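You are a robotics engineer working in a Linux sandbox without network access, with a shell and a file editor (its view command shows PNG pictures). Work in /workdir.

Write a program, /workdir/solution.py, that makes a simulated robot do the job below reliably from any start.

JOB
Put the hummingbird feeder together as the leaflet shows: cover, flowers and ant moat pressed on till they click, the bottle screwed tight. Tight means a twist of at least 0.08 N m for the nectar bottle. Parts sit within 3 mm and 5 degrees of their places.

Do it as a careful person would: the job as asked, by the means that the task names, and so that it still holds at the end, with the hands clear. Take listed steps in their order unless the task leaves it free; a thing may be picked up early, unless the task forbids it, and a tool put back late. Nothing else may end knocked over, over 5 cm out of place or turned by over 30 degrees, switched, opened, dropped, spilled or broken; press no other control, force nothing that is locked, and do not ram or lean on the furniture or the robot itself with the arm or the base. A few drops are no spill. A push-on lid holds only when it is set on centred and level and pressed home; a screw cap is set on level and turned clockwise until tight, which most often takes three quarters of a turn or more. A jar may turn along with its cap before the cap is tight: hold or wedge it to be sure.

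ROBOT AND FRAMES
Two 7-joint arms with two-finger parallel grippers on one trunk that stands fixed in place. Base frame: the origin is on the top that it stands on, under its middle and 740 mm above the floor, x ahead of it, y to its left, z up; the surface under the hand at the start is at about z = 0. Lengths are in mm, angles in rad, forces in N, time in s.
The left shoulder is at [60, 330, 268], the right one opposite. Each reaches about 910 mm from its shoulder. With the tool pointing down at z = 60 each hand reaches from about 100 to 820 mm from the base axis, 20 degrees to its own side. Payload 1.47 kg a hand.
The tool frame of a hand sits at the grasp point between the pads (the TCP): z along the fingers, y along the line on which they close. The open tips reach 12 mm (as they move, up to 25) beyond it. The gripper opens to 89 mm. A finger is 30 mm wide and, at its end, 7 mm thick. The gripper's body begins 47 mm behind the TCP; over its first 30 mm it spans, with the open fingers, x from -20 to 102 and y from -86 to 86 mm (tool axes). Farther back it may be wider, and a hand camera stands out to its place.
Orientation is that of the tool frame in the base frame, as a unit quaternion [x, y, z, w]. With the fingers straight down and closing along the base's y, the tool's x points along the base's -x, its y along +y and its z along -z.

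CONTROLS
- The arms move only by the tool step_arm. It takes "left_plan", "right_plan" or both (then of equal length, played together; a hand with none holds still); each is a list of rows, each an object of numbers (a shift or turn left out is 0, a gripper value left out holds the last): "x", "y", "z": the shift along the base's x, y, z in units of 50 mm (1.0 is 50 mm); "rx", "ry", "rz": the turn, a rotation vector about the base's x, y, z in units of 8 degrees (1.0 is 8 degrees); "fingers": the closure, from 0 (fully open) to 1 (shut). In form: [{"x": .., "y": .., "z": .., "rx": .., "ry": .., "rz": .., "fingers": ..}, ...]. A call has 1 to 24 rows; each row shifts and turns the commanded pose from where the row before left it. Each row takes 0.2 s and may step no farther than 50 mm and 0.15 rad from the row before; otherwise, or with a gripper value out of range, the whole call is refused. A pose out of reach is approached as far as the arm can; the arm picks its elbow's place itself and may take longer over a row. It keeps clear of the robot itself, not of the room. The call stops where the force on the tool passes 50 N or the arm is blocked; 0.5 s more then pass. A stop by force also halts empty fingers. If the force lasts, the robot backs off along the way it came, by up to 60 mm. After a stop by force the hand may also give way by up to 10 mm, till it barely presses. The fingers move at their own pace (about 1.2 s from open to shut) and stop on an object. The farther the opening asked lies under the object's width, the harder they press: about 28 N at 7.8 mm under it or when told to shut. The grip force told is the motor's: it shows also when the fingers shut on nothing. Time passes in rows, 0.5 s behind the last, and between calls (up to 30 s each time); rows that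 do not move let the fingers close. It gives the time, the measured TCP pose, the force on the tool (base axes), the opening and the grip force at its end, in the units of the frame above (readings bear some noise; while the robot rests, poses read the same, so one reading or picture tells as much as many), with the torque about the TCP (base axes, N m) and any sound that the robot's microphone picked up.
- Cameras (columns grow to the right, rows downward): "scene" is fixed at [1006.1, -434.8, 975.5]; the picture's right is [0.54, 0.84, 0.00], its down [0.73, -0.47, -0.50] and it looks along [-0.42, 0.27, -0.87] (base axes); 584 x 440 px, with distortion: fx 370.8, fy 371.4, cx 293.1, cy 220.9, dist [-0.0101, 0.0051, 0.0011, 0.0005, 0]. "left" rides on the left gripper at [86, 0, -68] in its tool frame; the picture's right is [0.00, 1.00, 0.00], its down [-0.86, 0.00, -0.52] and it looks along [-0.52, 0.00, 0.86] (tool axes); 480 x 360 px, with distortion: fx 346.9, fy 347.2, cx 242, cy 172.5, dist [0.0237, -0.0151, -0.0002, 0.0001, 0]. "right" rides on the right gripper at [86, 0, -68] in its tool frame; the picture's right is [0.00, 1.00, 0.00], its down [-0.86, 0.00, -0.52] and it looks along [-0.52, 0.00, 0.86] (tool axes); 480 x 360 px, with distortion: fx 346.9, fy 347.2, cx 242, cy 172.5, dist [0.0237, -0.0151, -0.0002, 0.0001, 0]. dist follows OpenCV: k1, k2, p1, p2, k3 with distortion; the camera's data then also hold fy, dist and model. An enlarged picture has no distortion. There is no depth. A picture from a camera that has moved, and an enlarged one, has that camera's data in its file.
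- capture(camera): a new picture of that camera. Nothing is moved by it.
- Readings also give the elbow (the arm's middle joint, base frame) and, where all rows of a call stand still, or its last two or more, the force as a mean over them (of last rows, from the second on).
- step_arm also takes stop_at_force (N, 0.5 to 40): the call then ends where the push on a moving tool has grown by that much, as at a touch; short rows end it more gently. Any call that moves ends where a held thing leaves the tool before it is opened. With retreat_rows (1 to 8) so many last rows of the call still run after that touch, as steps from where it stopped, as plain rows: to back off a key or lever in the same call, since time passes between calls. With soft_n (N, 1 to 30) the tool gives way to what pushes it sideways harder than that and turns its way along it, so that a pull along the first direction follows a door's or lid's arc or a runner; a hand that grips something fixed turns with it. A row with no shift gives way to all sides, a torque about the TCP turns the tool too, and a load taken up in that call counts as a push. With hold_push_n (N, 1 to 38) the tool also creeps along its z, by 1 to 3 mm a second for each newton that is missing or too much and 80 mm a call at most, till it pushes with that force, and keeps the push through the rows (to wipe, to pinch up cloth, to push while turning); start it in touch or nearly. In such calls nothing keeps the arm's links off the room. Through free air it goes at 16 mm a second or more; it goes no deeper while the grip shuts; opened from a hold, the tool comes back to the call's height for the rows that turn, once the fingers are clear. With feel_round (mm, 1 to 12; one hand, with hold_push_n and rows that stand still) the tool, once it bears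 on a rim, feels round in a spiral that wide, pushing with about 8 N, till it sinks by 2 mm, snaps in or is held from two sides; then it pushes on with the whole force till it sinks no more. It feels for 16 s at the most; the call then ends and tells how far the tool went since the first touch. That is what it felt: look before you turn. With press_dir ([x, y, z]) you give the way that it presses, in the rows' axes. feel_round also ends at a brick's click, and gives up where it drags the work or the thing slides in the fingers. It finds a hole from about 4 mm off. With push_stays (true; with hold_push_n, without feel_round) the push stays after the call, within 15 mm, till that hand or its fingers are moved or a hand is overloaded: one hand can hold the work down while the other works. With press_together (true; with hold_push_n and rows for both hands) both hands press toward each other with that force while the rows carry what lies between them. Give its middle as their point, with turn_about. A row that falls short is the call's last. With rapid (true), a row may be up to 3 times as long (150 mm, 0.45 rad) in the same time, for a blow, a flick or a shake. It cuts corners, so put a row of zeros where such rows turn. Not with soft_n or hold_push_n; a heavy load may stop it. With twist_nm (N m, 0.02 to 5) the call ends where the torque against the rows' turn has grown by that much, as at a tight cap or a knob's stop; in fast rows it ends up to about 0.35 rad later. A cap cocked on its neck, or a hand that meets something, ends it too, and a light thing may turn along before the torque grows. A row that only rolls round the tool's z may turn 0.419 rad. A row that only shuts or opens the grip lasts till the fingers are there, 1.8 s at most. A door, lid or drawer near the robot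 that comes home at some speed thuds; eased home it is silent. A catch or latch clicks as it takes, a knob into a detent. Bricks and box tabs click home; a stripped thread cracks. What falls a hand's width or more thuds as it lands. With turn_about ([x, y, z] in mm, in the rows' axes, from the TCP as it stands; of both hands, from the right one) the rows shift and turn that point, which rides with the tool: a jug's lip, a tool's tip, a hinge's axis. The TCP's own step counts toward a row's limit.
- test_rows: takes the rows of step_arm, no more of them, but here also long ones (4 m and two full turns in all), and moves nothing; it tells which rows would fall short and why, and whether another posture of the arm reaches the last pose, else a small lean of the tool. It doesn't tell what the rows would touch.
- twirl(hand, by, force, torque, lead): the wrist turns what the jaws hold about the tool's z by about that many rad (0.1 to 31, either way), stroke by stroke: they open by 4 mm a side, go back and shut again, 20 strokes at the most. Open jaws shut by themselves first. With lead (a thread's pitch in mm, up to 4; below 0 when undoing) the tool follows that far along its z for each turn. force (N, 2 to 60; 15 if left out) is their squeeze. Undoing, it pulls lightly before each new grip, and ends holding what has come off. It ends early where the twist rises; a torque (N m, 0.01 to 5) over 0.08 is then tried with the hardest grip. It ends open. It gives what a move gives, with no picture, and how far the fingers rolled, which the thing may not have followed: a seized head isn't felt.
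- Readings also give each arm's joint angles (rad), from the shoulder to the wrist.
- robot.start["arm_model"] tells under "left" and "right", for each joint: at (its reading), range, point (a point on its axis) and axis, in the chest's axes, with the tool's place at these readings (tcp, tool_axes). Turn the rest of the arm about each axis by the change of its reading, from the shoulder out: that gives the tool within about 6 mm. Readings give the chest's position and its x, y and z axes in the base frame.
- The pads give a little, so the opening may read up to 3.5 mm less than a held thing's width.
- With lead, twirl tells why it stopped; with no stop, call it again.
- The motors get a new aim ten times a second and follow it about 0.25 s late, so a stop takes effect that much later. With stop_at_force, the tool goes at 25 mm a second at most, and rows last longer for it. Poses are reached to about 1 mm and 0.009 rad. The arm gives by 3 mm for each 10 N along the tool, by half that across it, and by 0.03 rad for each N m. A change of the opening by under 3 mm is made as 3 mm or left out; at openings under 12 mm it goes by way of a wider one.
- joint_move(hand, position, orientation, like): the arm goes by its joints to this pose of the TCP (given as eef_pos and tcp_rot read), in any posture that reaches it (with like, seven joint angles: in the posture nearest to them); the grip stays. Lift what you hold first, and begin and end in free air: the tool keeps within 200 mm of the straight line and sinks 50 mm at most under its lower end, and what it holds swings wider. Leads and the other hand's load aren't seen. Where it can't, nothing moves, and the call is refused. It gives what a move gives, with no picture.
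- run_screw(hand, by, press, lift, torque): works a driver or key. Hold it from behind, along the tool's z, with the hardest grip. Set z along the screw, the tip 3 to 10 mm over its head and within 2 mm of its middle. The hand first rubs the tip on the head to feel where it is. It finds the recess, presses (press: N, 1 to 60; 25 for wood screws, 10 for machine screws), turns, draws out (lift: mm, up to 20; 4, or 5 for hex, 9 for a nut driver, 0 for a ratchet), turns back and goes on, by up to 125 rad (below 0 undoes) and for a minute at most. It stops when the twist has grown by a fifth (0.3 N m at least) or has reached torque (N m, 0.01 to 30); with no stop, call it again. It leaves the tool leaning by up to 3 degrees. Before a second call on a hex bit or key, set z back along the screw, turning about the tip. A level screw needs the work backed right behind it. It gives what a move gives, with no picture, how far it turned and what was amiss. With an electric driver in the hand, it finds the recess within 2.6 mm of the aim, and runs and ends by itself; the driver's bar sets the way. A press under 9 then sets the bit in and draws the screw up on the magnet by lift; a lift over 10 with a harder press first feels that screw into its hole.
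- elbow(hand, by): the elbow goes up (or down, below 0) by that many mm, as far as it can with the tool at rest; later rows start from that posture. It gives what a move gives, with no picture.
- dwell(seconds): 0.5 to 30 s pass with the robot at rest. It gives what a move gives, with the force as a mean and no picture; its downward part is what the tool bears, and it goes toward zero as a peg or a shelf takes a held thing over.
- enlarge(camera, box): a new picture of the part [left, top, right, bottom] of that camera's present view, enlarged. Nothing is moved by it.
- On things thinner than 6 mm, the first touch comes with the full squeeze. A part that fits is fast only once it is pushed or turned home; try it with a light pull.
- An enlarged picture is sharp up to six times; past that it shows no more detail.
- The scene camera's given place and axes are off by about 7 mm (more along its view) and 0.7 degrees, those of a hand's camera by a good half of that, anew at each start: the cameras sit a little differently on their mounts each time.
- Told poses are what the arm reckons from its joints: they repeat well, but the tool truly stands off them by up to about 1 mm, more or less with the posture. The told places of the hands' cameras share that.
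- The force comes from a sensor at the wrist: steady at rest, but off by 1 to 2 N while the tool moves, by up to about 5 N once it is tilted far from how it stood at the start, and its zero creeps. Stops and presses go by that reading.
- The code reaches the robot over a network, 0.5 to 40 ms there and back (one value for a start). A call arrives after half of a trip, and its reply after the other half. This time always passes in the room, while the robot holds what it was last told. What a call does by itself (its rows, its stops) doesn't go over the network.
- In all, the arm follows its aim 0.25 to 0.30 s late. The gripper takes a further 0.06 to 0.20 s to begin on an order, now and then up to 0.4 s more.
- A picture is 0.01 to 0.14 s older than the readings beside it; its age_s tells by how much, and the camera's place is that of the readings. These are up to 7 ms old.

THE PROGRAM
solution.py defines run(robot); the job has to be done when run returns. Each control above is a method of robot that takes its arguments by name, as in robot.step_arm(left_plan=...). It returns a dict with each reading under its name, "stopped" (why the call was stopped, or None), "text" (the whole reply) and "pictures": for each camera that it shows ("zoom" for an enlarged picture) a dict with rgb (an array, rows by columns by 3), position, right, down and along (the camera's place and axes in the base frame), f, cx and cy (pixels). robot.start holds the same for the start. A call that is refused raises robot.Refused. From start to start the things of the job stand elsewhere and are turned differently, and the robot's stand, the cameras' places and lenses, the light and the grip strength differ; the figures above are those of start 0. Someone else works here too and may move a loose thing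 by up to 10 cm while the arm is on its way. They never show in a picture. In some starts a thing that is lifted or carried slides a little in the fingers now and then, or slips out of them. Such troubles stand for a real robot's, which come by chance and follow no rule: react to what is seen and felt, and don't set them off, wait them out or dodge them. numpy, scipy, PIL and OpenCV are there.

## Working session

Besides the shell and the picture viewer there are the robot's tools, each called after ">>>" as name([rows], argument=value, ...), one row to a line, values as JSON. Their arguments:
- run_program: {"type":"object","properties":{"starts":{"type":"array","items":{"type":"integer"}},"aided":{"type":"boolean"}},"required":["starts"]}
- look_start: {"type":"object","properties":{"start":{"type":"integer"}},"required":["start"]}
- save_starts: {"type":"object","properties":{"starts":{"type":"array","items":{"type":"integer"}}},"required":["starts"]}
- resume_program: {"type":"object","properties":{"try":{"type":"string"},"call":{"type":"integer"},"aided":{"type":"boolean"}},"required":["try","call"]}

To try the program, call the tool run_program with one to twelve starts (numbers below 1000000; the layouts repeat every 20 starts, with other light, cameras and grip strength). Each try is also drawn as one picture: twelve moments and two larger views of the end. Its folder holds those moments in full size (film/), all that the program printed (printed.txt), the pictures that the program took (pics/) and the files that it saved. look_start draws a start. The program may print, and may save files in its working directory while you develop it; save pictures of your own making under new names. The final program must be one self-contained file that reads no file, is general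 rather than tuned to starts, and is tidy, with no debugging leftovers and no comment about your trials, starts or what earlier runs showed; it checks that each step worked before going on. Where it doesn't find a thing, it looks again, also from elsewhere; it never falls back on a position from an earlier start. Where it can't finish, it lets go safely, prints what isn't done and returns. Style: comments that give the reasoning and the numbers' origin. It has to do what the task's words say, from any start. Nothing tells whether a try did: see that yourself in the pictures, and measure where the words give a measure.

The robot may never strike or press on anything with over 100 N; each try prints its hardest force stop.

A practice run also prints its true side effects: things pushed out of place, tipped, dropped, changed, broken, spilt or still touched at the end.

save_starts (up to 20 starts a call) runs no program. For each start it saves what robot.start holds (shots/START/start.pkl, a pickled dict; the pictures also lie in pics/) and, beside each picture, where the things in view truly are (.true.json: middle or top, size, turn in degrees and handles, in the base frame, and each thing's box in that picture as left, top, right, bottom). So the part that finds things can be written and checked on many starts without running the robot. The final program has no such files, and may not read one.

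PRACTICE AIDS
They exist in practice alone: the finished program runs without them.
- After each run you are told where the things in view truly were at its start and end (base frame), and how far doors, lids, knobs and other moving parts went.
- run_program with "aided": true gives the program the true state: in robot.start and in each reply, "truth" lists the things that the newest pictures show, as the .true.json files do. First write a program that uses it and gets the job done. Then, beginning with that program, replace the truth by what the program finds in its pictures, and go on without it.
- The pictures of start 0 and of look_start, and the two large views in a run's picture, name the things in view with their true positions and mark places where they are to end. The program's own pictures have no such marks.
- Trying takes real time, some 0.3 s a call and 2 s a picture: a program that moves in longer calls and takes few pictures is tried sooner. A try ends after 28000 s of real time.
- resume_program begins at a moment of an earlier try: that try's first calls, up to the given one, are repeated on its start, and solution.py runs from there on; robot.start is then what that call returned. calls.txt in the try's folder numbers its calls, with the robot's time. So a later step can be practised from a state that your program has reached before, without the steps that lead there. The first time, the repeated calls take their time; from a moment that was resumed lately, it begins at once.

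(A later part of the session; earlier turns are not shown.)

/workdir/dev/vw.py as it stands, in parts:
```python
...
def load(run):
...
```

```bash
cd /workdir && cat src/60_job.py | tail -230
```

```text
            if part in self.table.flowers and part.given_room_by.count(self.table.ring) < 3:
                part.given_room_by.append(self.table.ring)
                self.shove()
            raise

    def make_room(self, part):
        """Does one more thing for a part that no hand gets at, the safest first."""
        rig, table = self.rig, self.table
        for hand, out in product(HANDS, (0.0, 0.9)):
            if from_shoulder(hand, part.place) < 150:  # the shoulder's bulge may hang over it
                rig.use(hand)
                rig.park(hand, out)
                if self.move(part, self.handy_spot(part, part.place)):
                    return
        for each in table.neighbours(part, part.shape.size / 2 + part.leeway - 80):
            if each in part.given_room_by or each is table.board:
                continue
            part.given_room_by.append(each)
            if each not in table.mounted:
                table.locate(each)
                away = each.place + 120 * unit(each.place - part.place)
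                if self.move(each, self.handy_spot(each, away)):
                    return
            elif each is table.ring and self.shove(part):
                return
        # A push is the least sure, so first the arm is allowed some way beyond the fence.
        if not (part in table.flowers and part.leeway > 150 and self.nudge(part)):
            part.leeway = min(part.leeway + 75, 300)
            raise Failed(f'no hand gets at the {part.name}')

    def shove(self, away_from=None):
        """Slides the feeder 80 mm over the table. The open fingers cradle the ring's rim, which
        they meet 93 mm from the axis, with their tips just over a flower that may lie there."""
        table = self.table
        table.locate_feeder()
        centre = table.frame[0]
        costs = sum(table.spot_costs(centre + far * COMPASS, table.ring, 120, table.mounted)
                    for far in (40, 80))
        if away_from is not None:
            costs += 6 * COMPASS @ unit(away_from.place - centre)
        ways = [sweep_way((centre - 103 * way + (30 + tip_reach(OPEN)) * Z,
                           turn(azimuth(way) * Z) @ DOWN), 90 * way) for way in COMPASS]
        gone = self.sweep(ways, costs, OPEN, table.mounted)
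        if gone is not None:
            table.set_frame(centre + gone * 8 / 9, table.frame[1])
            table.locate_feeder()
        return gone is not None

    def nudge(self, flower):
        """Pushes a flower some 70 mm over the table with the tips of the shut fingers."""
        ways, costs = nudge_ways(self.table, flower)
        gone = self.sweep(ways, costs, 0, [flower])
        if gone is not None:
            self.table.guess(flower, flower.place + gone * 7 / 8, flower.pose[1])
        return gone is not None

    def sweep(self, ways, costs, opening, pushed):
        """Goes along the best of the ways. Returns how far that went sideways, or None."""
        rig = self.rig
        for hand in rig.free_hands(ways[0][0][0]):
            rig.use(hand)
            rig.fingers(hand, opening)
            with suppress(NoWay):
                choice = rig.reach(hand, ways, costs, rig.space(hand, without=pushed), 0.5)
                _, start, _, end, _ = ways[choice]
                if rig.feel(hand, start) < 3:
                    rig.feel(hand, end, 8)
                gone = (rig.pose(hand)[0] - start[0]) * (1, 1, 0)
                rig.shift(hand, LIFT * Z - gone / 10)
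                return gone
        return None

    # ------------------------------------------------------------ joining

    def insert(self, seat):
        """Lowers the held part into its seat, as far as it goes without force."""
        rig, table, held = self.rig, self.table, self.held
        part, hand, kind = held.part, held.hand, held.part.kind
        self.carry(*put_ways(held, [Target(table.place_of(seat))]))
        rig.clicked = False
        # The chamfers catch a part from 2 mm off; after two misses it is tried that far aside.
        for aside in (0 * X, 0 * X, 2.5 * X, -2.5 * X, 2.5 * Y, -2.5 * Y):
            self.look_in_hand()
            if not table.track(hand, held):
                if not self.peek():
                    table.locate_feeder()
                self.carry(*put_ways(held, [Target(table.place_of(seat))]))
                self.look_in_hand()
            rotation = rig.pose(hand)[1] @ held.pose[1]
            upright = swing(rotation[:, 2], Z) @ rotation
            if self.lower(compose((table.place_of(seat) + aside, upright), invert(held.pose))):
                if part is table.cover:
                    table.frame = table.frame[0], upright
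                table.mount(part, seat + kind.loose * Z)
                return
        raise Failed(f'the {part.name} does not go in')

    def peek(self):
        """Tracks the feeder from a pose nearby in which the held part hides less of it. That keeps
        the part low, whereas it has to wait high up if the other hand must come and look."""
        rig, held, anchor = self.rig, self.held, self.table.anchor
        view = rig.capture(held.hand)
        view.hide(held.part.shape, compose(view.tool, held.pose))
        at, rotation = view.tool
        shifts = np.vstack([0 * X, 70 * COMPASS[::2], 120 * COMPASS[1::2]])
        poses = [(at + shift + up * Z, turn(nod * rotation[:, 1]) @ rotation)
                 for shift, up, nod in product(shifts, (15, 60), (0, 0.4, -0.4))]
        # Load and fingers keep their place in the picture, so it is as if the feeder moved.
        shown = [shown_share(anchor.shape, compose(view.tool, compose(invert(pose), anchor.pose)), view)
                 for pose in poses]
        with suppress(NoWay):
            rig.reach(held.hand, [[pose] for pose in poses], -10 * np.array(shown), least_gap=10)
        return self.table.track(held.hand, held)

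    def lower(self, goal):
        """One try at the seat. The part is in if it stops nearer to where it sits loose than to the rim.
        If it stays on the rim, it is raised again."""
        rig, hand, kind = self.rig, self.held.hand, self.held.part.kind
        rig.tare(hand)
        # Each move takes up what the one before missed by.
        for height in (kind.entry + HOVER / 2, kind.entry + 5, -1):
            if rig.feel(hand, shifted(goal, height * Z)) > 2.5:
                break
        self.check_hold()
        stop = rig.pose(hand)
        if rig.clicked or stop[0][2] - goal[0][2] < min(kind.loose + 4, (kind.loose + kind.entry) / 2):
            return True
        rig.line(hand, shifted(stop, 8 * Z))
        if rig.force_at_rest(hand)[2] < -1:  # it has caught after all, and the feeder hangs on it
            rig.feel(hand, stop)
            return True
        rig.line(hand, shifted(goal, (kind.entry + HOVER) * Z))
        return False

    def press(self, hand, part):
        """Bears down harder and harder till the part clicks or the fingers slide down it, then
        eases off. The arm yields like a spring, so each 3 mm that it is sent on add about 5 N. Push
        fits take up to 45 N, and the robot stops itself at 50 N.

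        Under load it also creeps sideways, and a few N on the moat would pry the cover off. So it
        gives way to that force."""
        rig = self.rig
        start, sent = rig.pose(hand)[0], np.zeros(3)
        while (self.loose_fits(part) and rig.force(hand)[2] < 43 and sent[2] > -60
               and start[2] - rig.pose(hand)[0][2] < part.kind.loose + 3):
            step = rig.force(hand) * (0.5, 0.5, 0) - 3 * Z
            rig.shift(hand, step)
            sent += step
        rig.shift(hand, rig.pose(hand)[0] - start - sent)

    def come_above(self, part, opening, height, rise):
        """Brings a hand, fingers down, over a mounted part. Returns it and the pose in which the
        finger tips are at a height over the part's foot."""
        rig, table = self.rig, self.table

        def goal(rotation):
            return part.pose[0] + (height + tip_reach(opening)) * Z, rotation

        for hand in rig.free_hands(part.place):
            rig.use(hand)
            rig.fingers(hand, opening)
            poses = [goal(turn(yaw * Z) @ DOWN) for yaw in around(12)]
            try:
                choice = rig.reach(hand, [[shifted(pose, rise * Z), pose] for pose in poses],
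                                   space=rig.space(hand, without=[part]), least_gap=-1)
            except NoWay:
                continue
            if not table.track(hand):
                table.locate_feeder()
                raise Failed('the feeder was not where it had been')
            rig.line(hand, shifted(goal(poses[choice][1]), (rise - 10) * Z))
            return hand, goal(poses[choice][1])
        raise NoWay(f'no hand gets over the {part.name}')

    def tamp(self, part):
        """Presses a part home with the finger tips on its top, where they cannot slide."""
        rig = self.rig
        hand, goal = self.come_above(part, *part.kind.tamp, 35)
        rig.tare(hand)
        rig.feel(hand, shifted(goal, -5 * Z))
        if abs(rig.pose(hand)[0][2] - goal[0][2]) < 3.5:  # else the tips are not on its top
            self.press(hand, part)
        rig.shift(hand, 35 * Z)

    def screw(self, bottle):
        """Turns the bottle clockwise in strokes of the wrist. The push keeps the thread in mesh and
        wedges the feeder on the table, which then holds about 0.2 N m against the turning. The jaws
        open to 72 mm round the 54 mm body and take its upper 45 mm."""
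        rig = self.rig
        hand, goal = self.come_above(bottle, 72, 75, 70)
        standing = rig.feel(hand, goal) < 3
        first, last = rig.free_roll(hand, [bottle])
        zero, turned, tight = rig.twist(hand), 0.0, False
        while standing and not tight and turned < 32:
            rig.roll(hand, first - rig.spin(hand), 0.41)
            rig.fingers(hand, 0)
            standing = abs(rig.width(hand) - 54) < 3
            if standing:
                # The thread has about two turns. Past three, the feeder must be turning along.
                push = 15 if turned < 19 else 21
                if rig.roll(hand, last - 0.9 - first, 0.21, hold_push_n=push, twist_nm=0.06):
                    tight = self.tighten(hand, push, zero)
                turned += max(rig.spin(hand) - first, 1)
                rig.push(hand, 1.5)  # eases off, or the arm would spring down as the jaws open
            rig.fingers(hand, 72)
        rig.shift(hand, 70 * Z)
        if not standing:
            self.table.unmount(bottle)
            raise Failed('the bottle does not stand in the cover')
        if not tight:
            raise Failed('the bottle does not get tight')

    def tighten(self, hand, push, zero):
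        """Turns on in steps of 6 degrees, as a stop by twist gives a little back. The thread's last 12
        degrees take about 0.13 N m. So the bottle is at its stop when the twist is half as much again,
        or has stayed well over the 0.08 N m that is asked for four steps. Meanwhile the push grows, to
        keep the feeder from turning along, but stays under the 23 N at which the jaws slide."""
        over = 0
        for _ in range(8):
            self.rig.roll(hand, 0.1, 0.21, hold_push_n=min(push + 1.5 * over, 21))
            twist = abs(self.rig.twist(hand) - zero)
            over = over + 1 if twist > 0.105 else 0
            if twist > 0.195 or over == 4:
                print(f'The bottle is tight at {twist:.2f} N m.')
                return True
        return False


def run(robot):
    Job(robot).run()
```

```bash
cd /workdir && for f in runs/042_start134/pics/380_zoom.json; do cat $f | head -50; done; sed -n 1,175p src/60_job.py
```

```text
{"position": [317.5, 116.0, 294.4], "right": [-0.924, -0.3825, -0.0051], "down": [-0.329, 0.7879, 0.5206], "along": [-0.1951, 0.4826, -0.8538], "f": 522.4, "cx": 239.4, "cy": 257.7, "age_s": 0.027}

# ---------------------------------------------------------------- the job

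LIFT = 55.0  # takes a part over the others, which stand up to 56 mm high
HOVER = 25.0  # how far over the feeder a part waits while both are measured
TRIES = 8  # for each step: enough to make room, to lay the part anew, and for several mishaps


@dataclass
class Held:
    part: Part
    hand: str
    grip: Grip
    width: float  # what the jaws read when they had shut on it
    origin: tuple  # the tool's pose then

    def __post_init__(self):
        self.pose = compose(invert(self.origin), self.part.pose)  # the part's, in the tool frame
        self.gripped = self.pose  # kept till it slides, so that small errors of sight don't add up


@dataclass
class Target:
    """Somewhere to put a part: a seat in the feeder, or else a place on the table."""
    place: np.ndarray
    tilt: float = 0.0  # None for as it lay
    cost: float = 0.0
    seat: np.ndarray = None
    awkward: tuple = (0,) * len(COMPASS)  # what it costs later if its top points each of those ways


def pick_ways(part, grip, pose=None):
    """Ways in to the part and up with it, and their costs: the jaws had best close level, and
    otherwise than in an earlier try."""
    grasps = grip.on(pose or part.pose)
    ways = [[drawn_back(grasp, part.kind.back), grasp, shifted(grasp, LIFT * Z)] for grasp in grasps]
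    tried = [sum(length(turn_between(grasp[1], each)) < 0.4 for each in part.taken_from) for grasp in grasps]
    return ways, np.array([1.5 * abs(grasp[1][2, 1]) for grasp in grasps]) + 0.7 * np.array(tried)


def put_rotations(held, tilt):
    """The rotations in which a held part can be put down at a tilt, or without one as it lay."""
    if tilt is None:
        return [turn(yaw * Z) @ held.origin[1] @ held.pose[1] for yaw in around(16)]
    axis = held.pose[1][:, 2]
    across = unit(np.cross(Y, axis))
    jaws_level = np.c_[across, np.cross(axis, across), axis].T @ held.pose[1]
    return [rotation @ jaws_level for each in {tilt, -tilt} for rotation in leaning(each, around(16))]


def put_ways(held, targets):
    """Ways down to the targets with a held part and back without it, and their costs."""
    kind, gripper, ways, costs = held.part.kind, hand_balls(held.grip.opening), [], []
    for target in targets:
        for rotation in put_rotations(held, target.tilt):
            resting = kind.shape.standing(rotation, target.place, target.place[2])
            tool = compose(resting, invert(held.pose))
            # Where the fingers would meet the table first, the part drops the last few mm.
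            lowest = (tool[0][2] + gripper[:, :3] @ tool[1][2] - gripper[:, 3]).min()
            drop = np.clip(1.5 - lowest, 0, 6)
            tool = shifted(tool, drop * Z)
            # The way down goes by touch, so it begins over all that may have been moved there.
            rise = max(kind.entry + HOVER, LIFT + 5 - target.place[2])
            ways.append([shifted(tool, rise * Z), tool, drawn_back(tool, kind.back)])
            lean = COMPASS @ rotation[:, 2]
            costs.append(target.cost + 0.1 * drop + lean.max() * target.awkward[lean.argmax()])
    return ways, np.array(costs)


def sweep_way(start, shift):
    """Down to a pose, along the table and up again."""
    return [shifted(start, by) for by in (LIFT * Z, 0 * Z, shift / 2, shift, shift + LIFT * Z)]


def nudge_ways(table, flower):
    """Ways for the shut fingers to push a flower, upright or leaning, and their costs. They start
    33 mm before its middle, clear of the petals, and stay 3 mm over what it lies on."""
    fingers, ways, costs = fingers_shape(0).points - tip_reach(0) * Z, [], []
    place = vec(*flower.place[:2], flower.shape.lowest(flower.pose))
    ends = sum(table.spot_costs(place + far * COMPASS, flower, 60) for far in (35, 70))
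    for (way, cost), back, aside, roll in product(zip(COMPASS, ends), (0, 0.45, 0.9), (0, 0.4, -0.4),
                                                  around(4)):
        rotation = turn(azimuth(way) * Z) @ turn(aside * X) @ turn(-back * Y) @ turn(roll * Z) @ DOWN
        tips = place - 33 * way - 22 * aside * np.cross(Z, way) + (3 - (fingers @ rotation[2]).min()) * Z
        ways.append(sweep_way((tips - tip_reach(0) * rotation[:, 2], rotation), 80 * way))
        costs.append(cost + back + abs(aside))
    return ways, np.array(costs)


class Job:
    """The steps of the leaflet. Each is a method that says whether it is done, and is called again
    till it is, so that after any mishap the work goes on from what is then seen."""

    def __init__(self, robot):
        self.rig = Rig(robot)
        self.table = Table(self.rig)
        self.held = None
        self.home = set()  # the parts that have clicked or are tight

    def run(self):
        """Goes through the steps as far as they work, clears the hands and tells what is not done."""
        table = self.table
        steps = [('finding the parts', self.find_parts, 1),
                 ('the ring', self.lay_ring, 1),
                 ('the cover', lambda: self.click_in([table.cover]), 1),
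                 ('the flowers', self.add_flowers, 4),
                 ('the bottle', self.screw_in, 1),
                 ('the ant moat', lambda: self.click_in([table.moat]), 1)]
        while steps and self.persist(*steps[0]):
            del steps[0]
        self.persist('clearing the hands', self.clear_hands, 1)
        undone = [step[0] for step in steps] + ['a part that came loose again'] * (self.loose_fits() > 0)
        print('Not done: ' + ', '.join(undone) if undone else 'The feeder is assembled.')

    def persist(self, name, step, patience):
        """Calls a step till it is done. A fit or a plan that breaks down is one more mishap."""
        mishap = None
        for _ in range(TRIES * patience):
            try:
                if mishap:
                    self.recover()
                if isinstance(mishap, Blocked):
                    self.table.look_round(mishap.place)
                mishap = None
                if step():
                    return True
            except (Failed, self.rig.robot.Refused, ValueError, IndexError, cv2.error) as why:
                print(f'{name}: {why}')
                mishap = why
        return False

    # ------------------------------------------------------------ the steps

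    def find_parts(self):
        """Lifts both hands over the leaflet's height first, as its place is not known yet."""
        for hand in HANDS:
            height = self.rig.pose(hand)[0][2]
            if height < 325:
                self.rig.shift(hand, (330 - height) * Z)
        self.table.take_stock()
        return True

    def lay_ring(self):
        """Stands the basin where both hands can work on it, with 120 mm of room for the ring and the
        fingers, and lays the ring over it."""
        table = self.table
        basin, ring = table.basin, table.ring
        if basin not in table.mounted:
            table.locate(basin)
            here = basin.pose[0] * (1, 1, 0)
            site, cost = table.free_spot(basin, here, 120)
            cramped = table.spot_costs(here[None], basin, 120, [ring])[0] > cost + 1
            if cramped and self.move(basin, site):
                return False
            table.frame = here, np.eye(3)
            table.mount(basin, np.zeros(3))
        table.locate(ring)
        # The ring gives no click. It is on when it is seen to lie level on the basin's flange, within
        # less than the 3 mm and 5 degrees that are asked. Lying so, the basin's wall centres it.
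        seat = table.seats(ring)[0]
        off = ring.pose[0] - table.place_of(seat)
        if abs(off[2]) < 2 and length(off[:2]) < 12 and tilt_of(ring.pose) < 0.03:
            table.mount(ring, seat)
            table.note(ring, ring.pose, ring.view)
            return True
        if self.bring(ring):
            self.release()
            table.unmount(ring)
        return False

    def add_flowers(self):
        """A bottle that lies on the drying board rolls far at the least jolt, so it is laid on the
        table before the flowers are taken from round it. Flat on the table, it keeps its middle
        22 mm or more from the board."""
```

```bash
cd /workdir && sed -n 175,400p src/60_job.py
```

```text
        22 mm or more from the board."""
        table, bottle = self.table, self.table.bottle
        if bottle.tries < 3 and bottle.pose is not None and table.board in table.neighbours(bottle, 15):
            bottle.tries += 1
            table.locate(bottle)
            self.move(bottle, self.handy_spot(bottle, bottle.place))
        return self.click_in(table.flowers)

    def click_in(self, parts):
        """Gets one more of the parts home, and says whether that was the last."""
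        table = self.table
        part = min((each for each in parts if each not in self.home),
                   key=lambda each: (each not in table.mounted, each.pose is None, each.tries))
        part.tries += 1
        if part not in table.mounted:
            self.find(part)
            if not self.bring(part):
                return False
            self.press(self.held.hand, part)
            self.release()
        if self.loose_fits(part):
            self.tamp(part)
        if not self.rig.clicked:
            table.unmount(part)
            raise Failed(f'the {part.name} does not click')
        self.settle(part)
        if self.home.issuperset(parts):
            self.mend()
        return self.home.issuperset(parts)

    def loose_fits(self, *joining):
        """How many clicks are still to be heard, of the parts that were home and of any more."""
        return max(sum(bool(part.kind.tamp) for part in self.home.union(joining)) - self.rig.fits, 0)

    def mend(self):
        """If something was heard to pop apart, presses one part after the other till it clicks."""
        for part in list(self.table.mounted):
            if part.kind.tamp and self.loose_fits():
                try:
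                    self.tamp(part)
                except Failed:
                    self.recover()

    def screw_in(self):
        """Stands the bottle in the cover's boss, takes it anew from above and turns it tight."""
        table = self.table
        if table.bottle not in table.mounted:
            table.locate(table.bottle)
            if not self.bring(table.bottle):
                return False
            self.release()
        self.screw(table.bottle)
        self.settle(table.bottle)
        return True

    def clear_hands(self):
        self.recover()
        for hand in sorted(HANDS, key=lambda each: each in self.rig.parked):
            self.rig.park(hand)
        return True

    def settle(self, part):
        """Records a part as fully home."""
        self.table.mount(part, self.table.mounted[part] * (1, 1, 0) + part.kind.seat * Z)
        self.home.add(part)

    # ------------------------------------------------------------ taking and putting down

    def pick_space(self, part, hand, grip, planning=False):
        """The room for taking a part, of which only the snags count as in the way."""
        at, rotation = part.pose
        snags = [(*(at + rotation @ (x, y, 0))[:2], radius, at[2] + top)
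                 for x, y, radius, top in part.kind.snags]
        return self.rig.space(hand, grip.opening, [part], np.reshape(snags, (-1, 4)), planning=planning)

    def plan(self, part, targets):
        """The hand, grip and target that cost least from taking a part to putting it, or None."""
        options = [(grip.cost + 0.4 * rank + part.misses.count((hand, grip)), hand, grip, target)
                   for rank, hand in enumerate(self.rig.free_hands(part.place))
                   for grip in part.kind.grips for target in targets
                   if grip.seats or target.seat is None]
        best, least, picks = None, np.inf, {}
        for cost, hand, grip, target in sorted(options, key=lambda each: each[0] + each[3].cost):
            if cost + target.cost + 0.3 > least:
                break  # no later option can be much better
            if (hand, grip) not in picks:
                ways, costs = pick_ways(part, grip)
                space = self.pick_space(part, hand, grip, planning=True)
                costs = costs + space.postures(ways, least_gap=0.5)[0]
                grasp = ways[costs.argmin()][1]
                picks[hand, grip] = costs.min(), Held(part, hand, grip, grip.width, grasp)
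            taking, held = picks[hand, grip]
            if cost + target.cost + taking + 0.3 < least:
                ways, costs = put_ways(held, [target])
                space = self.rig.space(hand, grip.opening, [part], planning=True)
                cost += taking + (space.postures(ways, least_gap=0.5)[0] + costs).min()
                if cost < least:
                    best, least = (hand, grip, target), cost
        return best

    def rests(self, part, place):
        """Targets on the table. With its top toward the robot a part is the easier to take again."""
        awkward, tilts = 0.5 + 0.5 * COMPASS @ unit(place), part.kind.lay
        if part is self.table.bottle:
            awkward += self.retaking_costs(part, place)
        if part in self.table.flowers and part.pose is not None and tilt_of(part.pose) > BY_BUD + 0.5:
            tilts = (BY_BUD,)  # from upside down, one turn of the wrist only takes it to the next rest
        return [Target(place, tilt, 3 * rank, awkward=awkward) for rank, tilt in enumerate((*tilts, None))]

    def retaking_costs(self, bottle, place):
        """Few grips bring the bottle into the feeder, so they are tried out for each way in which it
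        can be laid. As it may roll a little, the neighbouring ways count too."""
        costs = np.full(len(COMPASS), 8.0)
        poses = [BOTTLE.standing(each, place) for each in leaning(np.pi / 2, around(len(COMPASS), np.pi))]
        for hand, grip in product(HANDS, (grip for grip in bottle.kind.grips if grip.seats)):
            ways = [way for pose in poses for way in pick_ways(bottle, grip, pose)[0]]
            space = self.rig.space(hand, grip.opening, [bottle], loaded=False, planning=True)
            taking = space.postures(ways, least_gap=3)[0]
            costs = np.minimum(costs, taking.reshape(len(poses), -1).min(1))
        return (np.roll(costs, 1) + 2 * costs + np.roll(costs, -1)) / 4

    def handy_spot(self, part, near):
        """A free place for a part, with 45 mm for an open finger all round it."""
        return self.table.free_spot(part, near, part.shape.size / 2 + 45)[0]

    def bring(self, part):
        """Takes a part into its seat and keeps hold of it there. If no grip allows that, it is only
        laid down more handily or given more room, and the answer is False."""
        table = self.table
        if part.failures < 3:
            seats = [Target(table.place_of(seat), seat=seat) for seat in table.seats(part)]
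            plan = self.plan(part, seats)
            if plan is not None:
                self.pick(part, *plan[:2])
                self.insert(plan[2].seat)
                return True
            if self.move(part, self.handy_spot(part, part.place)):
                return False
        part.failures = 0
        self.make_room(part)
        return False

    def move(self, part, place):
        """Lays a part down at a place on the table. False if no hand can."""
        targets = self.rests(part, place)
        plan = self.plan(part, targets)
        if plan is not None:
            self.pick(part, *plan[:2])
            part.laid_at.append(place)
            self.put_down(targets)
        return plan is not None

    def pick(self, part, hand, grip):
        """Takes a part and lifts it. It is looked at once more from the last stop, as it may have been
        moved meanwhile, and the last of the way goes by touch. The jaws' reading tells a miss."""
        rig, table = self.rig, self.table
        rig.use(hand)
        rig.fingers(hand, grip.opening)
        part.misses.append((hand, grip))  # if it is needed again, this grip did not do
        part.failures += 1
        choice = rig.reach(hand, *pick_ways(part, grip), self.pick_space(part, hand, grip), 0.5)
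        part.taken_from.append(rig.pose(hand)[1])
        if not table.confirm(part, hand):
            part.doubt('is no longer as it was')
        way = pick_ways(part, grip)[0][choice]
        if np.isinf(self.pick_space(part, hand, grip).postures([way], least_gap=-2)[0][0]):
            raise Failed(f'the {part.name} has shifted too far for this grip')
        grasp = way[1]
        rig.line(hand, drawn_back(grasp, part.kind.back - 10))
        if rig.feel(hand, grasp, 5) > 3:
            raise Failed(f'the fingers met something on their way to the {part.name}')
        rig.fingers(hand, 0)
        width = rig.width(hand)
        if not 0.6 * grip.width < width < grip.width + 4:
            rig.fingers(hand, grip.opening)
            raise Failed(f'the fingers missed the {part.name}')
        # Along the tool's y the jaws have centred the part, whatever the arm missed by.
        missed = (rig.pose(hand)[0] - grasp[0]) @ grasp[1] * (1, 0, 1)
        self.held = Held(part, hand, grip, width, shifted(grasp, grasp[1] @ missed))
        table.note(part, None)
        self.note_load()
        self.lift()
        self.look_in_hand()
        part.failures = 0

    def lift(self):
        """Straight up, or from under an overhang first out sideways, just off the table."""
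        rig, hand = self.rig, self.held.hand
        at, rotation = rig.pose(hand)
        space = rig.space(hand)
        shifts = np.vstack([reach * COMPASS for reach in (0, 40, 80, 120)])
        rotations = np.tile(rotation, (len(shifts), 1, 1))
        costs = np.linalg.norm(shifts, axis=1) / 10 + sum(
            weight * space.overlaps(at + share * shifts + up * Z, rotations)
            for weight, share, up in ((1, 1, LIFT), (0.3, 1, 10), (0.3, 0.6, 10), (0.3, 0.3, 10)))
        shift = shifts[costs.argmin()]
        if shift.any():
            for step in (10 * Z, 10 * Z + shift):
                rig.feel(hand, (at + step, rotation), 5)
            at = at + shift
        rig.line(hand, (at + LIFT * Z, rotation))
        self.check_hold()

    def holding(self):
        """The jaws are told to shut, so they close in on nothing once the part is gone."""
        return self.rig.width(self.held.hand) > 0.7 * self.held.width

    def check_hold(self):
        if not self.holding():
            raise Failed(f'the {self.held.part.name} slipped out')

    def note_load(self):
        (at, rotation), balls = self.held.pose, self.held.part.shape.balls
        self.rig.load[self.held.hand] = np.c_[at + balls[:, :3] @ rotation.T, balls[:, 3]]

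    def look_in_hand(self):
        """Measures the held part, which can slide and turn between the pads."""
        held = self.held
        shape = HELD_RING if held.part is self.table.ring else held.part.shape
        middle = shape.middle(compose(self.rig.pose(held.hand), held.pose))
        view = self.rig.close_up(held.hand, middle, shape.size + 20)
        pose, share = measure_held(shape, held.gripped, view)
        if share < 0.5:
            return held.part.doubt('is not in the fingers as it should be')
        held.pose = pose
        if length(pose[0] - held.gripped[0]) > 4:
```

```bash
cd /workdir && cat runs/042_start137/printed.txt; sed -n 205,250p runs/042_start137/calls.txt; ls runs/042_start137/pics | wc -l; cat dev/vw.py | head -60
```

```text
the bottle: the left arm was stopped: stopped (left hand): the held thing left the tool; the commanded pose is now the measured one
the bottle: the bottle is nowhere to be seen
the bottle: the bottle is nowhere to be seen
the bottle: the bottle is nowhere to be seen
the bottle: the bottle is nowhere to be seen
the bottle: the bottle is nowhere to be seen
the bottle: the bottle is nowhere to be seen
Not done: the bottle, the ant moat
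205 217.3 s step_arm
206 218.4 s step_arm
207 220.8 s joint_move
208 220.8 s enlarge
209 221.5 s enlarge
210 224.2 s step_arm
211 227.0 s joint_move
212 227.0 s enlarge
213 227.9 s step_arm
214 231.4 s step_arm
215 233.5 s step_arm
216 234.5 s step_arm
217 234.5 s enlarge
218 235.7 s joint_move
219 237.6 s joint_move
220 239.6 s joint_move
221 240.4 s joint_move
222 243.4 s step_arm
223 244.5 s step_arm
224 245.8 s step_arm
225 247.3 s joint_move
226 247.3 s enlarge
227 248.8 s step_arm
228 253.5 s joint_move
229 253.5 s enlarge
230 254.3 s step_arm
231 257.9 s step_arm
232 259.7 s step_arm
233 260.9 s step_arm
234 260.9 s enlarge
235 262.7 s joint_move
236 264.5 s step_arm
237 265.6 s step_arm
238 266.9 s joint_move
239 266.9 s enlarge
240 270.3 s joint_move
241 270.3 s capture
242 272.6 s joint_move
243 272.6 s capture
244 274.1 s joint_move
245 274.2 s enlarge
246 275.1 s capture
247 277.4 s joint_move
248 277.4 s capture
249 278.6 s step_arm
250 278.6 s capture
386
"""loads views.pkl of a run into View objects of the present source"""
import pickle, glob, types, numpy as np, cv2, sys
np.set_printoptions(precision=2, suppress=True, linewidth=200)
S = types.ModuleType('S'); sys.modules['S'] = S
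exec(compile(''.join(open(f).read() for f in sorted(glob.glob('/workdir/src/*.py'))), 'S', 'exec'), S.__dict__)
def load(run):
    views, fits = {}, []
    with open(f'/workdir/runs/{run}/views.pkl', 'rb') as f:
        while True:
            try: k, d = pickle.load(f)
            except Exception: break
            if k == 'view': views[d['id']] = d
            else: fits.append(d)
    return views, fits
def view(d, correction=None):
    v = S.View.__new__(S.View); v.__dict__.update(d); v.rgb = cv2.imdecode(d['png'], 1)
    if correction is not None: v.at, v.axes = S.compose(v.told, correction)
    v.colours = {}
    if not hasattr(v, 'far'): v.far = np.inf
    return v
def draw(v, shape=None, pose=None, text='', mask=True):
    im = np.ascontiguousarray(v.rgb[:, :, ::-1]).copy()
    if mask: im[v.robot_mask > 0] = im[v.robot_mask > 0] * 0.75 + (40, 10, 0)
    if shape is not None:
        loc = S.contour(shape, pose, v, 5)[0]; W = pose[0] + loc @ pose[1].T
        for u, ok in zip(v.project(W), v.shows(W)):
            if abs(u).max() < 3000: cv2.circle(im, tuple(np.round(u * 8).astype(int).tolist()), 8, (0, 255, 0) if ok else (255, 0, 0), -1, shift=3)
    cv2.putText(im, text, (4, 20), 0, .6, (0, 255, 255), 2)
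    return im
def mont(ims, cols, out='/workdir/v/a.png', w=480):
    ims = [cv2.resize(i, (w, w * 3 // 4), interpolation=cv2.INTER_AREA) for i in ims]
    while len(ims) % cols: ims.append(np.zeros_like(ims[0]))
    cv2.imwrite(out, np.vstack([np.hstack(ims[i:i + cols]) for i in range(0, len(ims), cols)]))
def joints_of(d,hand):
    from scipy.optimize import least_squares
    rng=np.random.default_rng(0)
    for _ in range(60):
        r=least_squares(lambda q:(S.robot_balls(hand,q,89)[:27,:3]-d['balls'][hand][:27,:3]).ravel(),rng.uniform(S.JOINT_LOW,S.JOINT_HIGH),bounds=(S.JOINT_LOW-.2,S.JOINT_HIGH+.2))
        if r.cost<1: return r.x
def survey_views(V):
    return [view(d) for i,d in V.items() if d['t']<70 and d['far']==np.inf and abs(d['focal'][0]-347)<15][:16]
```

```bash
cd /workdir && ls runs/042_start134/film runs/042_start137/film; grep -n "def park" -A32 src/40_rig.py; sed -n 400,470p src/60_job.py; ls runs/042_start137/pics | grep png | sed -n 1,400p | tr '\n' ' '
```

```text
runs/042_start134/film:
00_0s.png
01_21s.png
02_48s.png
03_65s.png
04_88s.png
05_111s.png
06_142s.png
07_180s.png
08_224s.png
09_263s.png
10_325s.png
11_383s.png

runs/042_start137/film:
00_0s.png
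01_24s.png
02_62s.png
03_85s.png
04_122s.png
05_172s.png
06_240s.png
07_317s.png
08_384s.png
09_428s.png
10_478s.png
11_546s.png
117:    def park(self, hand, best=0.9):
118-        """Folds an arm up with its hand over all else, if it can be turned outward by the best angle."""
119-        if hand not in self.parked:
120-            options = list(product((0.9, 0.45, 0.0), around(6)))
121-            ways = [[(SHOULDER[hand] + 210 * heading(out * outward(hand)) + 290 * Z, turn(yaw * Z) @ DOWN)]
122-                    for out, yaw in options]
123-            try:
124-                self.reach(hand, ways, np.array([2 * abs(out - best) for out, _ in options]))
125-            except NoWay:
126-                if not self.trail[hand]:
127-                    raise
128-                self.retrace(hand)
129-                return self.park(hand, best)
130-            self.parked.add(hand)
131-            self.waiting[hand], self.trail[hand] = self.balls(hand), []
132-
133-    def retrace(self, hand):
134-        """Backs out of a tight corner along the last two legs, which were free on the way in."""
135-        earlier, last = self.trail[hand][:-4], self.trail[hand][-4:]
136-        for joints in last[::-1]:
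137-            self.leg(hand, joints)
138-        self.trail[hand] = earlier
139-
140-    def reach(self, hand, ways, extra_costs=0.0, space=None, least_gap=0.0):
141-        """Travels to the first pose of the cheapest of the ways and returns that way's index. Plain
142-        paths with 12 mm to spare come first, searched and tighter ones after them."""
143-        costs, joints = (space or self.space(hand)).postures(ways, self.joints(hand), least_gap)
144-        costs = costs + extra_costs
145-        order = [int(i) for i in np.argsort(costs) if np.isfinite(costs[i])]
146-        for count, spare, search in ((4, 12, False), (1, 12, True), (4, 5, False), (3, 3, True)):
147-            for i in order[:count]:
148-                legs = self.space(hand, extra=UNSEEN).path(self.joints(hand), joints[i],
149-                                                           self.trail[hand][-10:], spare, search)
        if length(pose[0] - held.gripped[0]) > 4:
            held.gripped = pose
        self.note_load()

    def carry(self, ways, costs):
        """Takes the held part to the top of the best of the ways, and returns that way's bottom."""
        held = self.held
        self.rig.use(held.hand)
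        space = self.rig.space(held.hand, held.grip.opening, loaded=False)
        choice = self.rig.reach(held.hand, ways, costs, space, -1)
        self.check_hold()
        return ways[choice][1]

    def put_down(self, targets):
        """Sets the held part on the table: at a target, else where it came from, else right below.
        Touching 10 mm too high, it may be on another part, and would be left perched there."""
        rig, held, taken = self.rig, self.held, None
        back = [[shifted(held.origin, LIFT * Z), held.origin]], 0
        for ways, costs in (put_ways(held, targets), back):
            with suppress(NoWay):
                goal = self.carry(ways, costs)
                top = rig.pose(held.hand)
                if rig.feel(held.hand, goal) < 10 or taken:
                    break
                taken = Blocked(f'the {held.part.name} met something on its way down', goal[0])
                rig.line(held.hand, top)
        else:
            tool = rig.pose(held.hand)
            rig.feel(held.hand, shifted(tool, -held.part.shape.lowest(compose(tool, held.pose)) * Z))
        self.release()
        if taken:
            raise taken

    def release(self):
        """Opens the fingers and draws back. A part that is not mounted is guessed to be below."""
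        rig, held = self.rig, self.held
        part, tool = held.part, rig.pose(held.hand)
        rig.fingers(held.hand, held.grip.opening)
        self.held, rig.load[held.hand] = None, NO_BALLS
        if part not in self.table.mounted:
            pose = compose(tool, held.pose)
            self.table.guess(part, part.shape.middle(pose), pose[1])
        rig.line(held.hand, drawn_back(tool, part.kind.back))

    def recover(self):
        """After a mishap: gets the hands out of tight places, and empty."""
        rig = self.rig
        if self.held and (not self.holding() or self.held.part in self.table.mounted):
            self.release()
        for hand in HANDS:
            pose = rig.pose(hand)
            if rig.space(hand, loaded=False).gaps(rig.joints(hand)).min() < 15 and pose[0][2] < 250:
                loaded = len(rig.load[hand])
                rig.feel(hand, shifted(pose, LIFT * Z) if loaded else drawn_back(pose, 70), 10)
        if self.held:
            spot = self.handy_spot(self.held.part, rig.pose(self.held.hand)[0])
            self.put_down(self.rests(self.held.part, spot))

    # ------------------------------------------------------------ tight corners

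    def find(self, part):
        """Locates a loose part. A flower can hide under the ring, so the feeder is moved off it."""
        try:
            self.table.locate(part)
        except Missing:
            if part in self.table.flowers and part.given_room_by.count(self.table.ring) < 3:
                part.given_room_by.append(self.table.ring)
                self.shove()
            raise

    def make_room(self, part):
000_left.png 000_right.png 000_scene.png 003_scene.png 005_zoom.png 006_zoom.png 007_left.png 009_left.png 012_left.png 014_left.png 016_left.png 019_left.png 021_left.png 023_left.png 026_scene.png 028_zoom.png 029_zoom.png 030_right.png 032_right.png 034_right.png 037_right.png 039_right.png 041_right.png 044_right.png 046_right.png 050_zoom.png 054_zoom.png 060_zoom.png 067_zoom.png 069_zoom.png 073_zoom.png 079_zoom.png 081_zoom.png 082_zoom.png 092_zoom.png 093_zoom.png 095_zoom.png 099_zoom.png 105_zoom.png 107_zoom.png 108_zoom.png 132_zoom.png 136_zoom.png 141_zoom.png 144_zoom.png 145_zoom.png 157_zoom.png 161_zoom.png 166_zoom.png 170_zoom.png 171_zoom.png 183_zoom.png 186_zoom.png 192_zoom.png 195_zoom.png 196_zoom.png 210_zoom.png 211_zoom.png 215_zoom.png 221_zoom.png 225_zoom.png 226_zoom.png 238_zoom.png 239_zoom.png 243_zoom.png 248_zoom.png 258_zoom.png 262_zoom.png 267_zoom.png 273_zoom.png 275_left.png 277_left.png 279_zoom.png 280_scene.png 282_left.png 284_left.png 286_left.png 288_left.png 290_left.png 292_left.png 295_left.png 297_left.png 300_scene.png 302_right.png 304_right.png 306_right.png 308_right.png 310_right.png 312_right.png 314_right.png 316_right.png 319_right.png 321_right.png 322_scene.png 324_right.png 326_right.png 328_right.png 330_right.png 332_right.png 334_right.png 336_right.png 338_right.png 341_scene.png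 343_left.png 345_left.png 347_left.png 349_left.png 351_left.png 353_left.png 355_left.png 357_left.png 360_left.png 362_zoom.png 364_left.png 365_scene.png 367_left.png 369_left.png 371_left.png 373_left.png 375_left.png 377_left.png 379_left.png 381_left.png 384_scene.png 386_right.png 388_right.png 390_right.png 392_right.png 394_right.png 396_right.png 398_right.png 400_right.png 403_right.png 405_right.png 406_scene.png 408_right.png 410_right.png 412_right.png 414_right.png 416_right.png 418_right.png 420_right.png 422_right.png 424_scene.png 426_left.png 428_left.png 430_left.png 432_left.png 434_left.png 436_left.png 438_left.png 440_left.png 443_left.png 445_left.png 447_zoom.png 448_scene.png 451_left.png 453_left.png 455_left.png 457_left.png 460_left.png 462_left.png 464_left.png 466_left.png 469_scene.png 471_right.png 473_right.png 475_right.png 477_right.png 479_right.png 481_right.png 483_right.png 485_right.png 487_right.png 489_right.png 490_scene.png 492_right.png 494_right.png 496_right.png 498_right.png 500_right.png 502_right.png 504_right.png 506_right.png 508_scene.png 510_left.png 512_left.png 514_left.png 516_left.png 518_left.png 520_left.png 522_left.png 524_left.png 
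```

View /workdir/runs/042_start137/film.png

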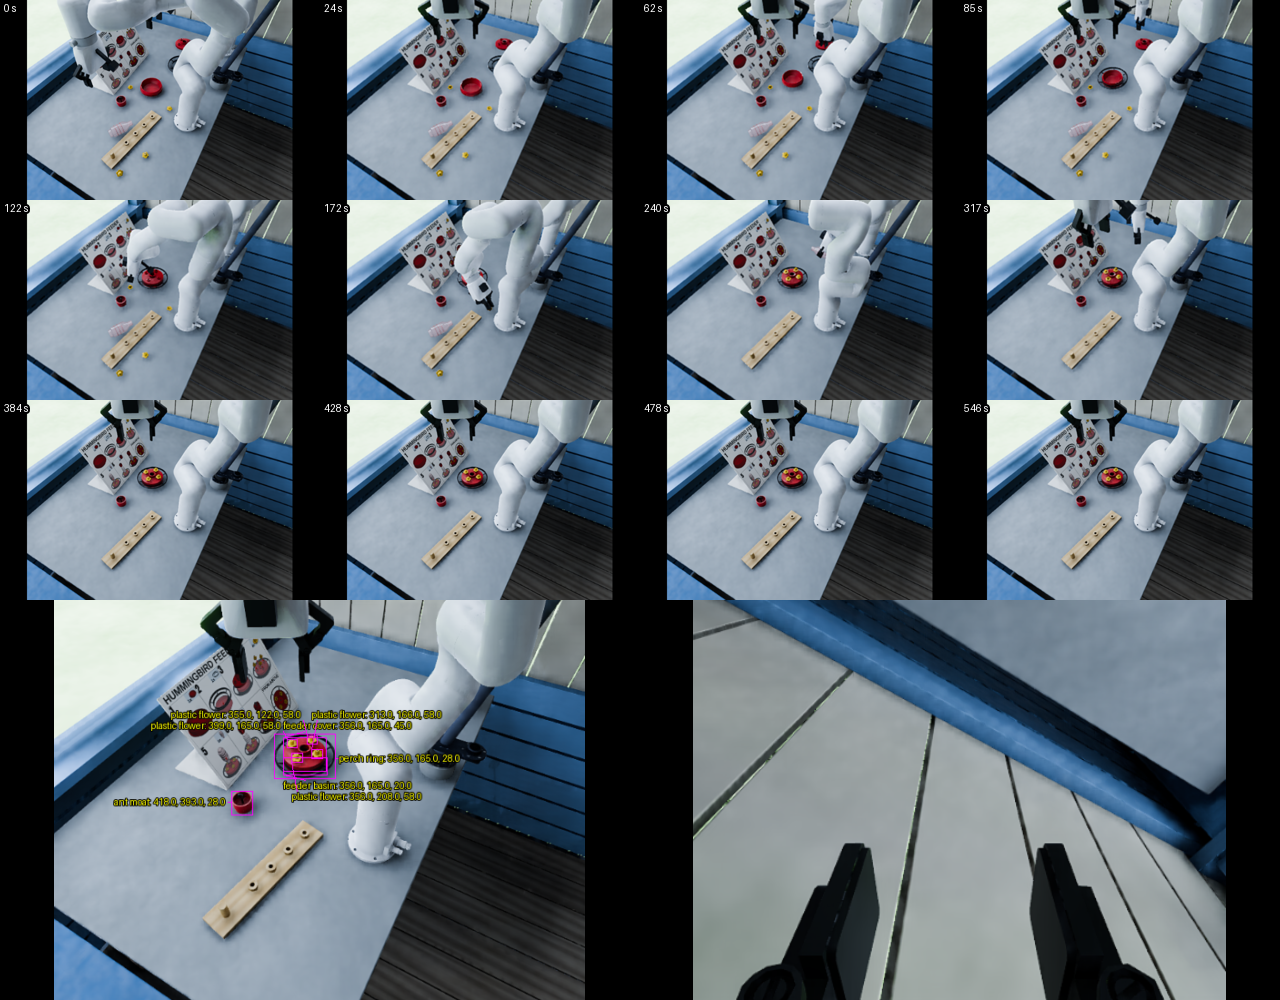

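```bash
cd /workdir && export PYTHONPATH=dev:$PYTHONPATH && python3 - <<'E'
import cv2, json, numpy as np
ims=[]
for n in ['238_zoom','239_zoom','243_zoom','248_zoom','258_zoom','262_zoom','267_zoom','273_zoom','275_left','277_left','279_zoom','280_scene']:
    im=cv2.imread(f'runs/042_start137/pics/{n}.png'); d=json.load(open(f'runs/042_start137/pics/{n}.json'))
    print(n,d['position'],d['along'])
    im=cv2.resize(im,(400,300),interpolation=cv2.INTER_AREA); cv2.putText(im,n,(4,20),0,.6,(0,255,255),2); ims.append(im)
cv2.imwrite('v/a.png',np.vstack([np.hstack(ims[i:i+4]) for i in range(0,12,4)]))
E
```

```text
238_zoom [376.1, 519.3, 252.4] [-0.2302, 0.1325, -0.9641]
239_zoom [376.6, 518.6, 251.8] [-0.2319, 0.1343, -0.9634]
243_zoom [389.2, 666.7, 145.4] [-0.3787, -0.6947, -0.6114]
248_zoom [373.7, 641.3, 120.4] [-0.3743, -0.6983, -0.6102]
258_zoom [165.1, -73.5, 229.4] [0.4313, 0.249, -0.8672]
262_zoom [248.1, -8.3, 206.0] [-0.0155, -0.0022, -0.9999]
267_zoom [290.8, -13.0, 188.1] [-0.0178, 0.0028, -0.9999]
273_zoom [414.6, 220.9, 276.4] [-0.2505, -0.4288, -0.8679]
275_left [528.8, 20.9, 346.1] [-0.4338, 0.2509, -0.8653]
277_left [256.4, -52.0, 346.4] [0.2498, 0.431, -0.8671]
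279_zoom [456.9, 122.3, 272.7] [-0.2527, 0.4267, -0.8684]
280_scene [-99.5, 874.9, 858.9] [0.3043, -0.5534, -0.7753]
```

View /workdir/v/a.png

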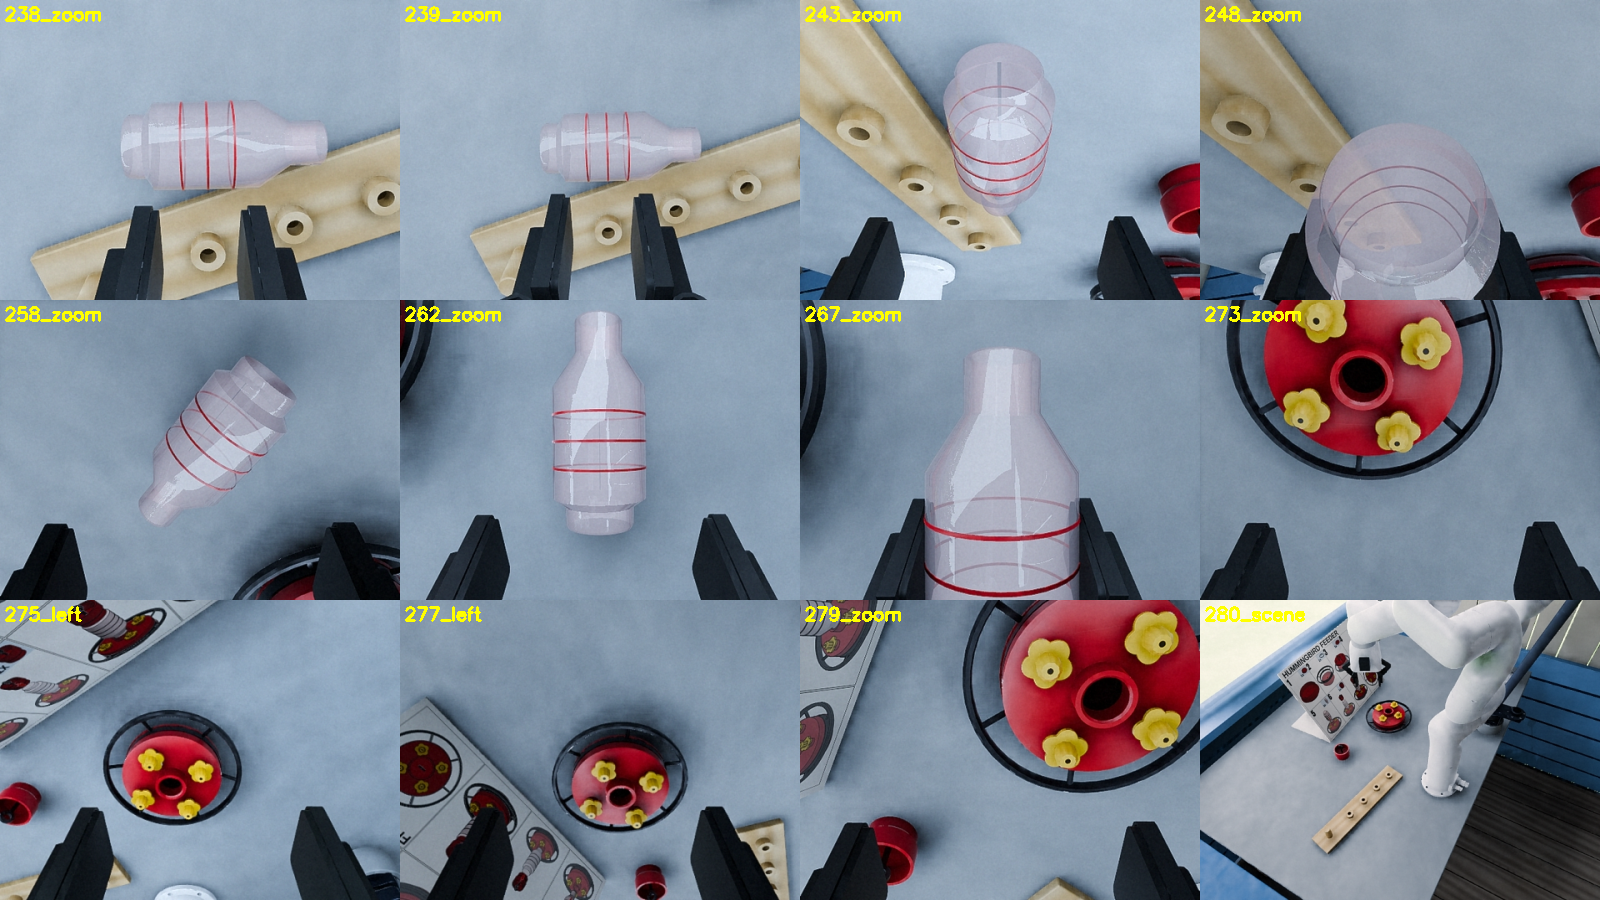

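```bash
cd /workdir && export PYTHONPATH=dev:$PYTHONPATH && cmp solution.py runs/042_start137/solution.py && cmp solution.py runs/040_start120/solution.py && echo "same file as in both last batches"; python3 -c "import ast;ast.parse(open('solution.py').read());print('parses')"; grep -nE "^(import|from) " solution.py; echo ---; grep -nEi "truth|open\(|pickle|imwrite|imread|np\.(load|save)|debug|trial|batch|earlier run|start [0-9]|TODO" solution.py; echo ---; grep -n "print(" solution.py; awk 'length>110' solution.py | wc -l; echo ---; for d in runs/040_start* runs/042_start*; do echo "$d: $(grep -o 'tight at [0-9.]*' $d/printed.txt) | $(tail -1 $d/printed.txt) | $(($(wc -l < $d/printed.txt)-2)) other lines"; done
```

```text
same file as in both last batches
parses
12:from contextlib import suppress
13:from dataclasses import dataclass, replace
14:from functools import cached_property
15:from itertools import product
17:import cv2
18:import numpy as np
19:from scipy.spatial.transform import Rotation
---
170:    """Origins and rotations of the seven links for a batch of joint vectors."""
202:    """The balls' centres for each of a batch of poses."""
238:    arrived, todo = np.zeros(len(joints), bool), np.arange(len(joints))
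240:        origins, links = chain(hand, joints[todo])
242:        error = np.c_[(positions[todo] - at) / 300, 0.5 * np.cross(rot, rotations[todo], axis=1).sum(2)]
243:        done = (np.abs(error).max(1) < 2e-4) & ((rot * rotations[todo]).sum((1, 2)) > 2.9)
244:        arrived[todo[done]] = True
250:        todo, step = todo[~done], step[~done]
251:        if not len(todo):
253:        joints[np.ix_(todo, moving)] += step
---
2092:        print('Not done: ' + ', '.join(undone) if undone else 'The feeder is assembled.')
2107:                print(f'{name}: {why}')
2666:                print(f'The bottle is tight at {twist:.2f} N m.')
0
---
runs/040_start120: tight at 0.17 | The feeder is assembled. | 0 other lines
runs/040_start121: tight at 0.23 | The feeder is assembled. | 0 other lines
runs/040_start122: tight at 0.20 | The feeder is assembled. | 0 other lines
runs/040_start123: tight at 0.23 | The feeder is assembled. | 0 other lines
runs/040_start124: tight at 0.21 | The feeder is assembled. | 0 other lines
runs/040_start125: tight at 0.29 | The feeder is assembled. | 1 other lines
runs/040_start126: tight at 0.25 | The feeder is assembled. | 0 other lines
runs/040_start127: tight at 0.23 | The feeder is assembled. | 0 other lines
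runs/040_start128: tight at 0.21 | The feeder is assembled. | 0 other lines
runs/040_start129: tight at 0.26 | The feeder is assembled. | 0 other lines
runs/040_start130: tight at 0.25 | The feeder is assembled. | 3 other lines
runs/040_start131: tight at 0.20 | The feeder is assembled. | 1 other lines
runs/042_start132: tight at 0.26 | The feeder is assembled. | 2 other lines
runs/042_start133: tight at 0.25 | The feeder is assembled. | 0 other lines
runs/042_start134: tight at 0.22 | The feeder is assembled. | 0 other lines
runs/042_start135: tight at 0.20 | The feeder is assembled. | 0 other lines
runs/042_start136: tight at 0.23 | The feeder is assembled. | 1 other lines
runs/042_start137:  | Not done: the bottle, the ant moat | 6 other lines
runs/042_start138: tight at 0.23 | The feeder is assembled. | 0 other lines
runs/042_start139: tight at 0.24 | The feeder is assembled. | 4 other lines
runs/042_start140: tight at 0.24 | The feeder is assembled. | 0 other lines
runs/042_start143: tight at 0.21 | The feeder is assembled. | 0 other lines
runs/042_start152: tight at 0.23 | The feeder is assembled. | 0 other lines
runs/042_start159: tight at 0.22 | The feeder is assembled. | 3 other lines
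```

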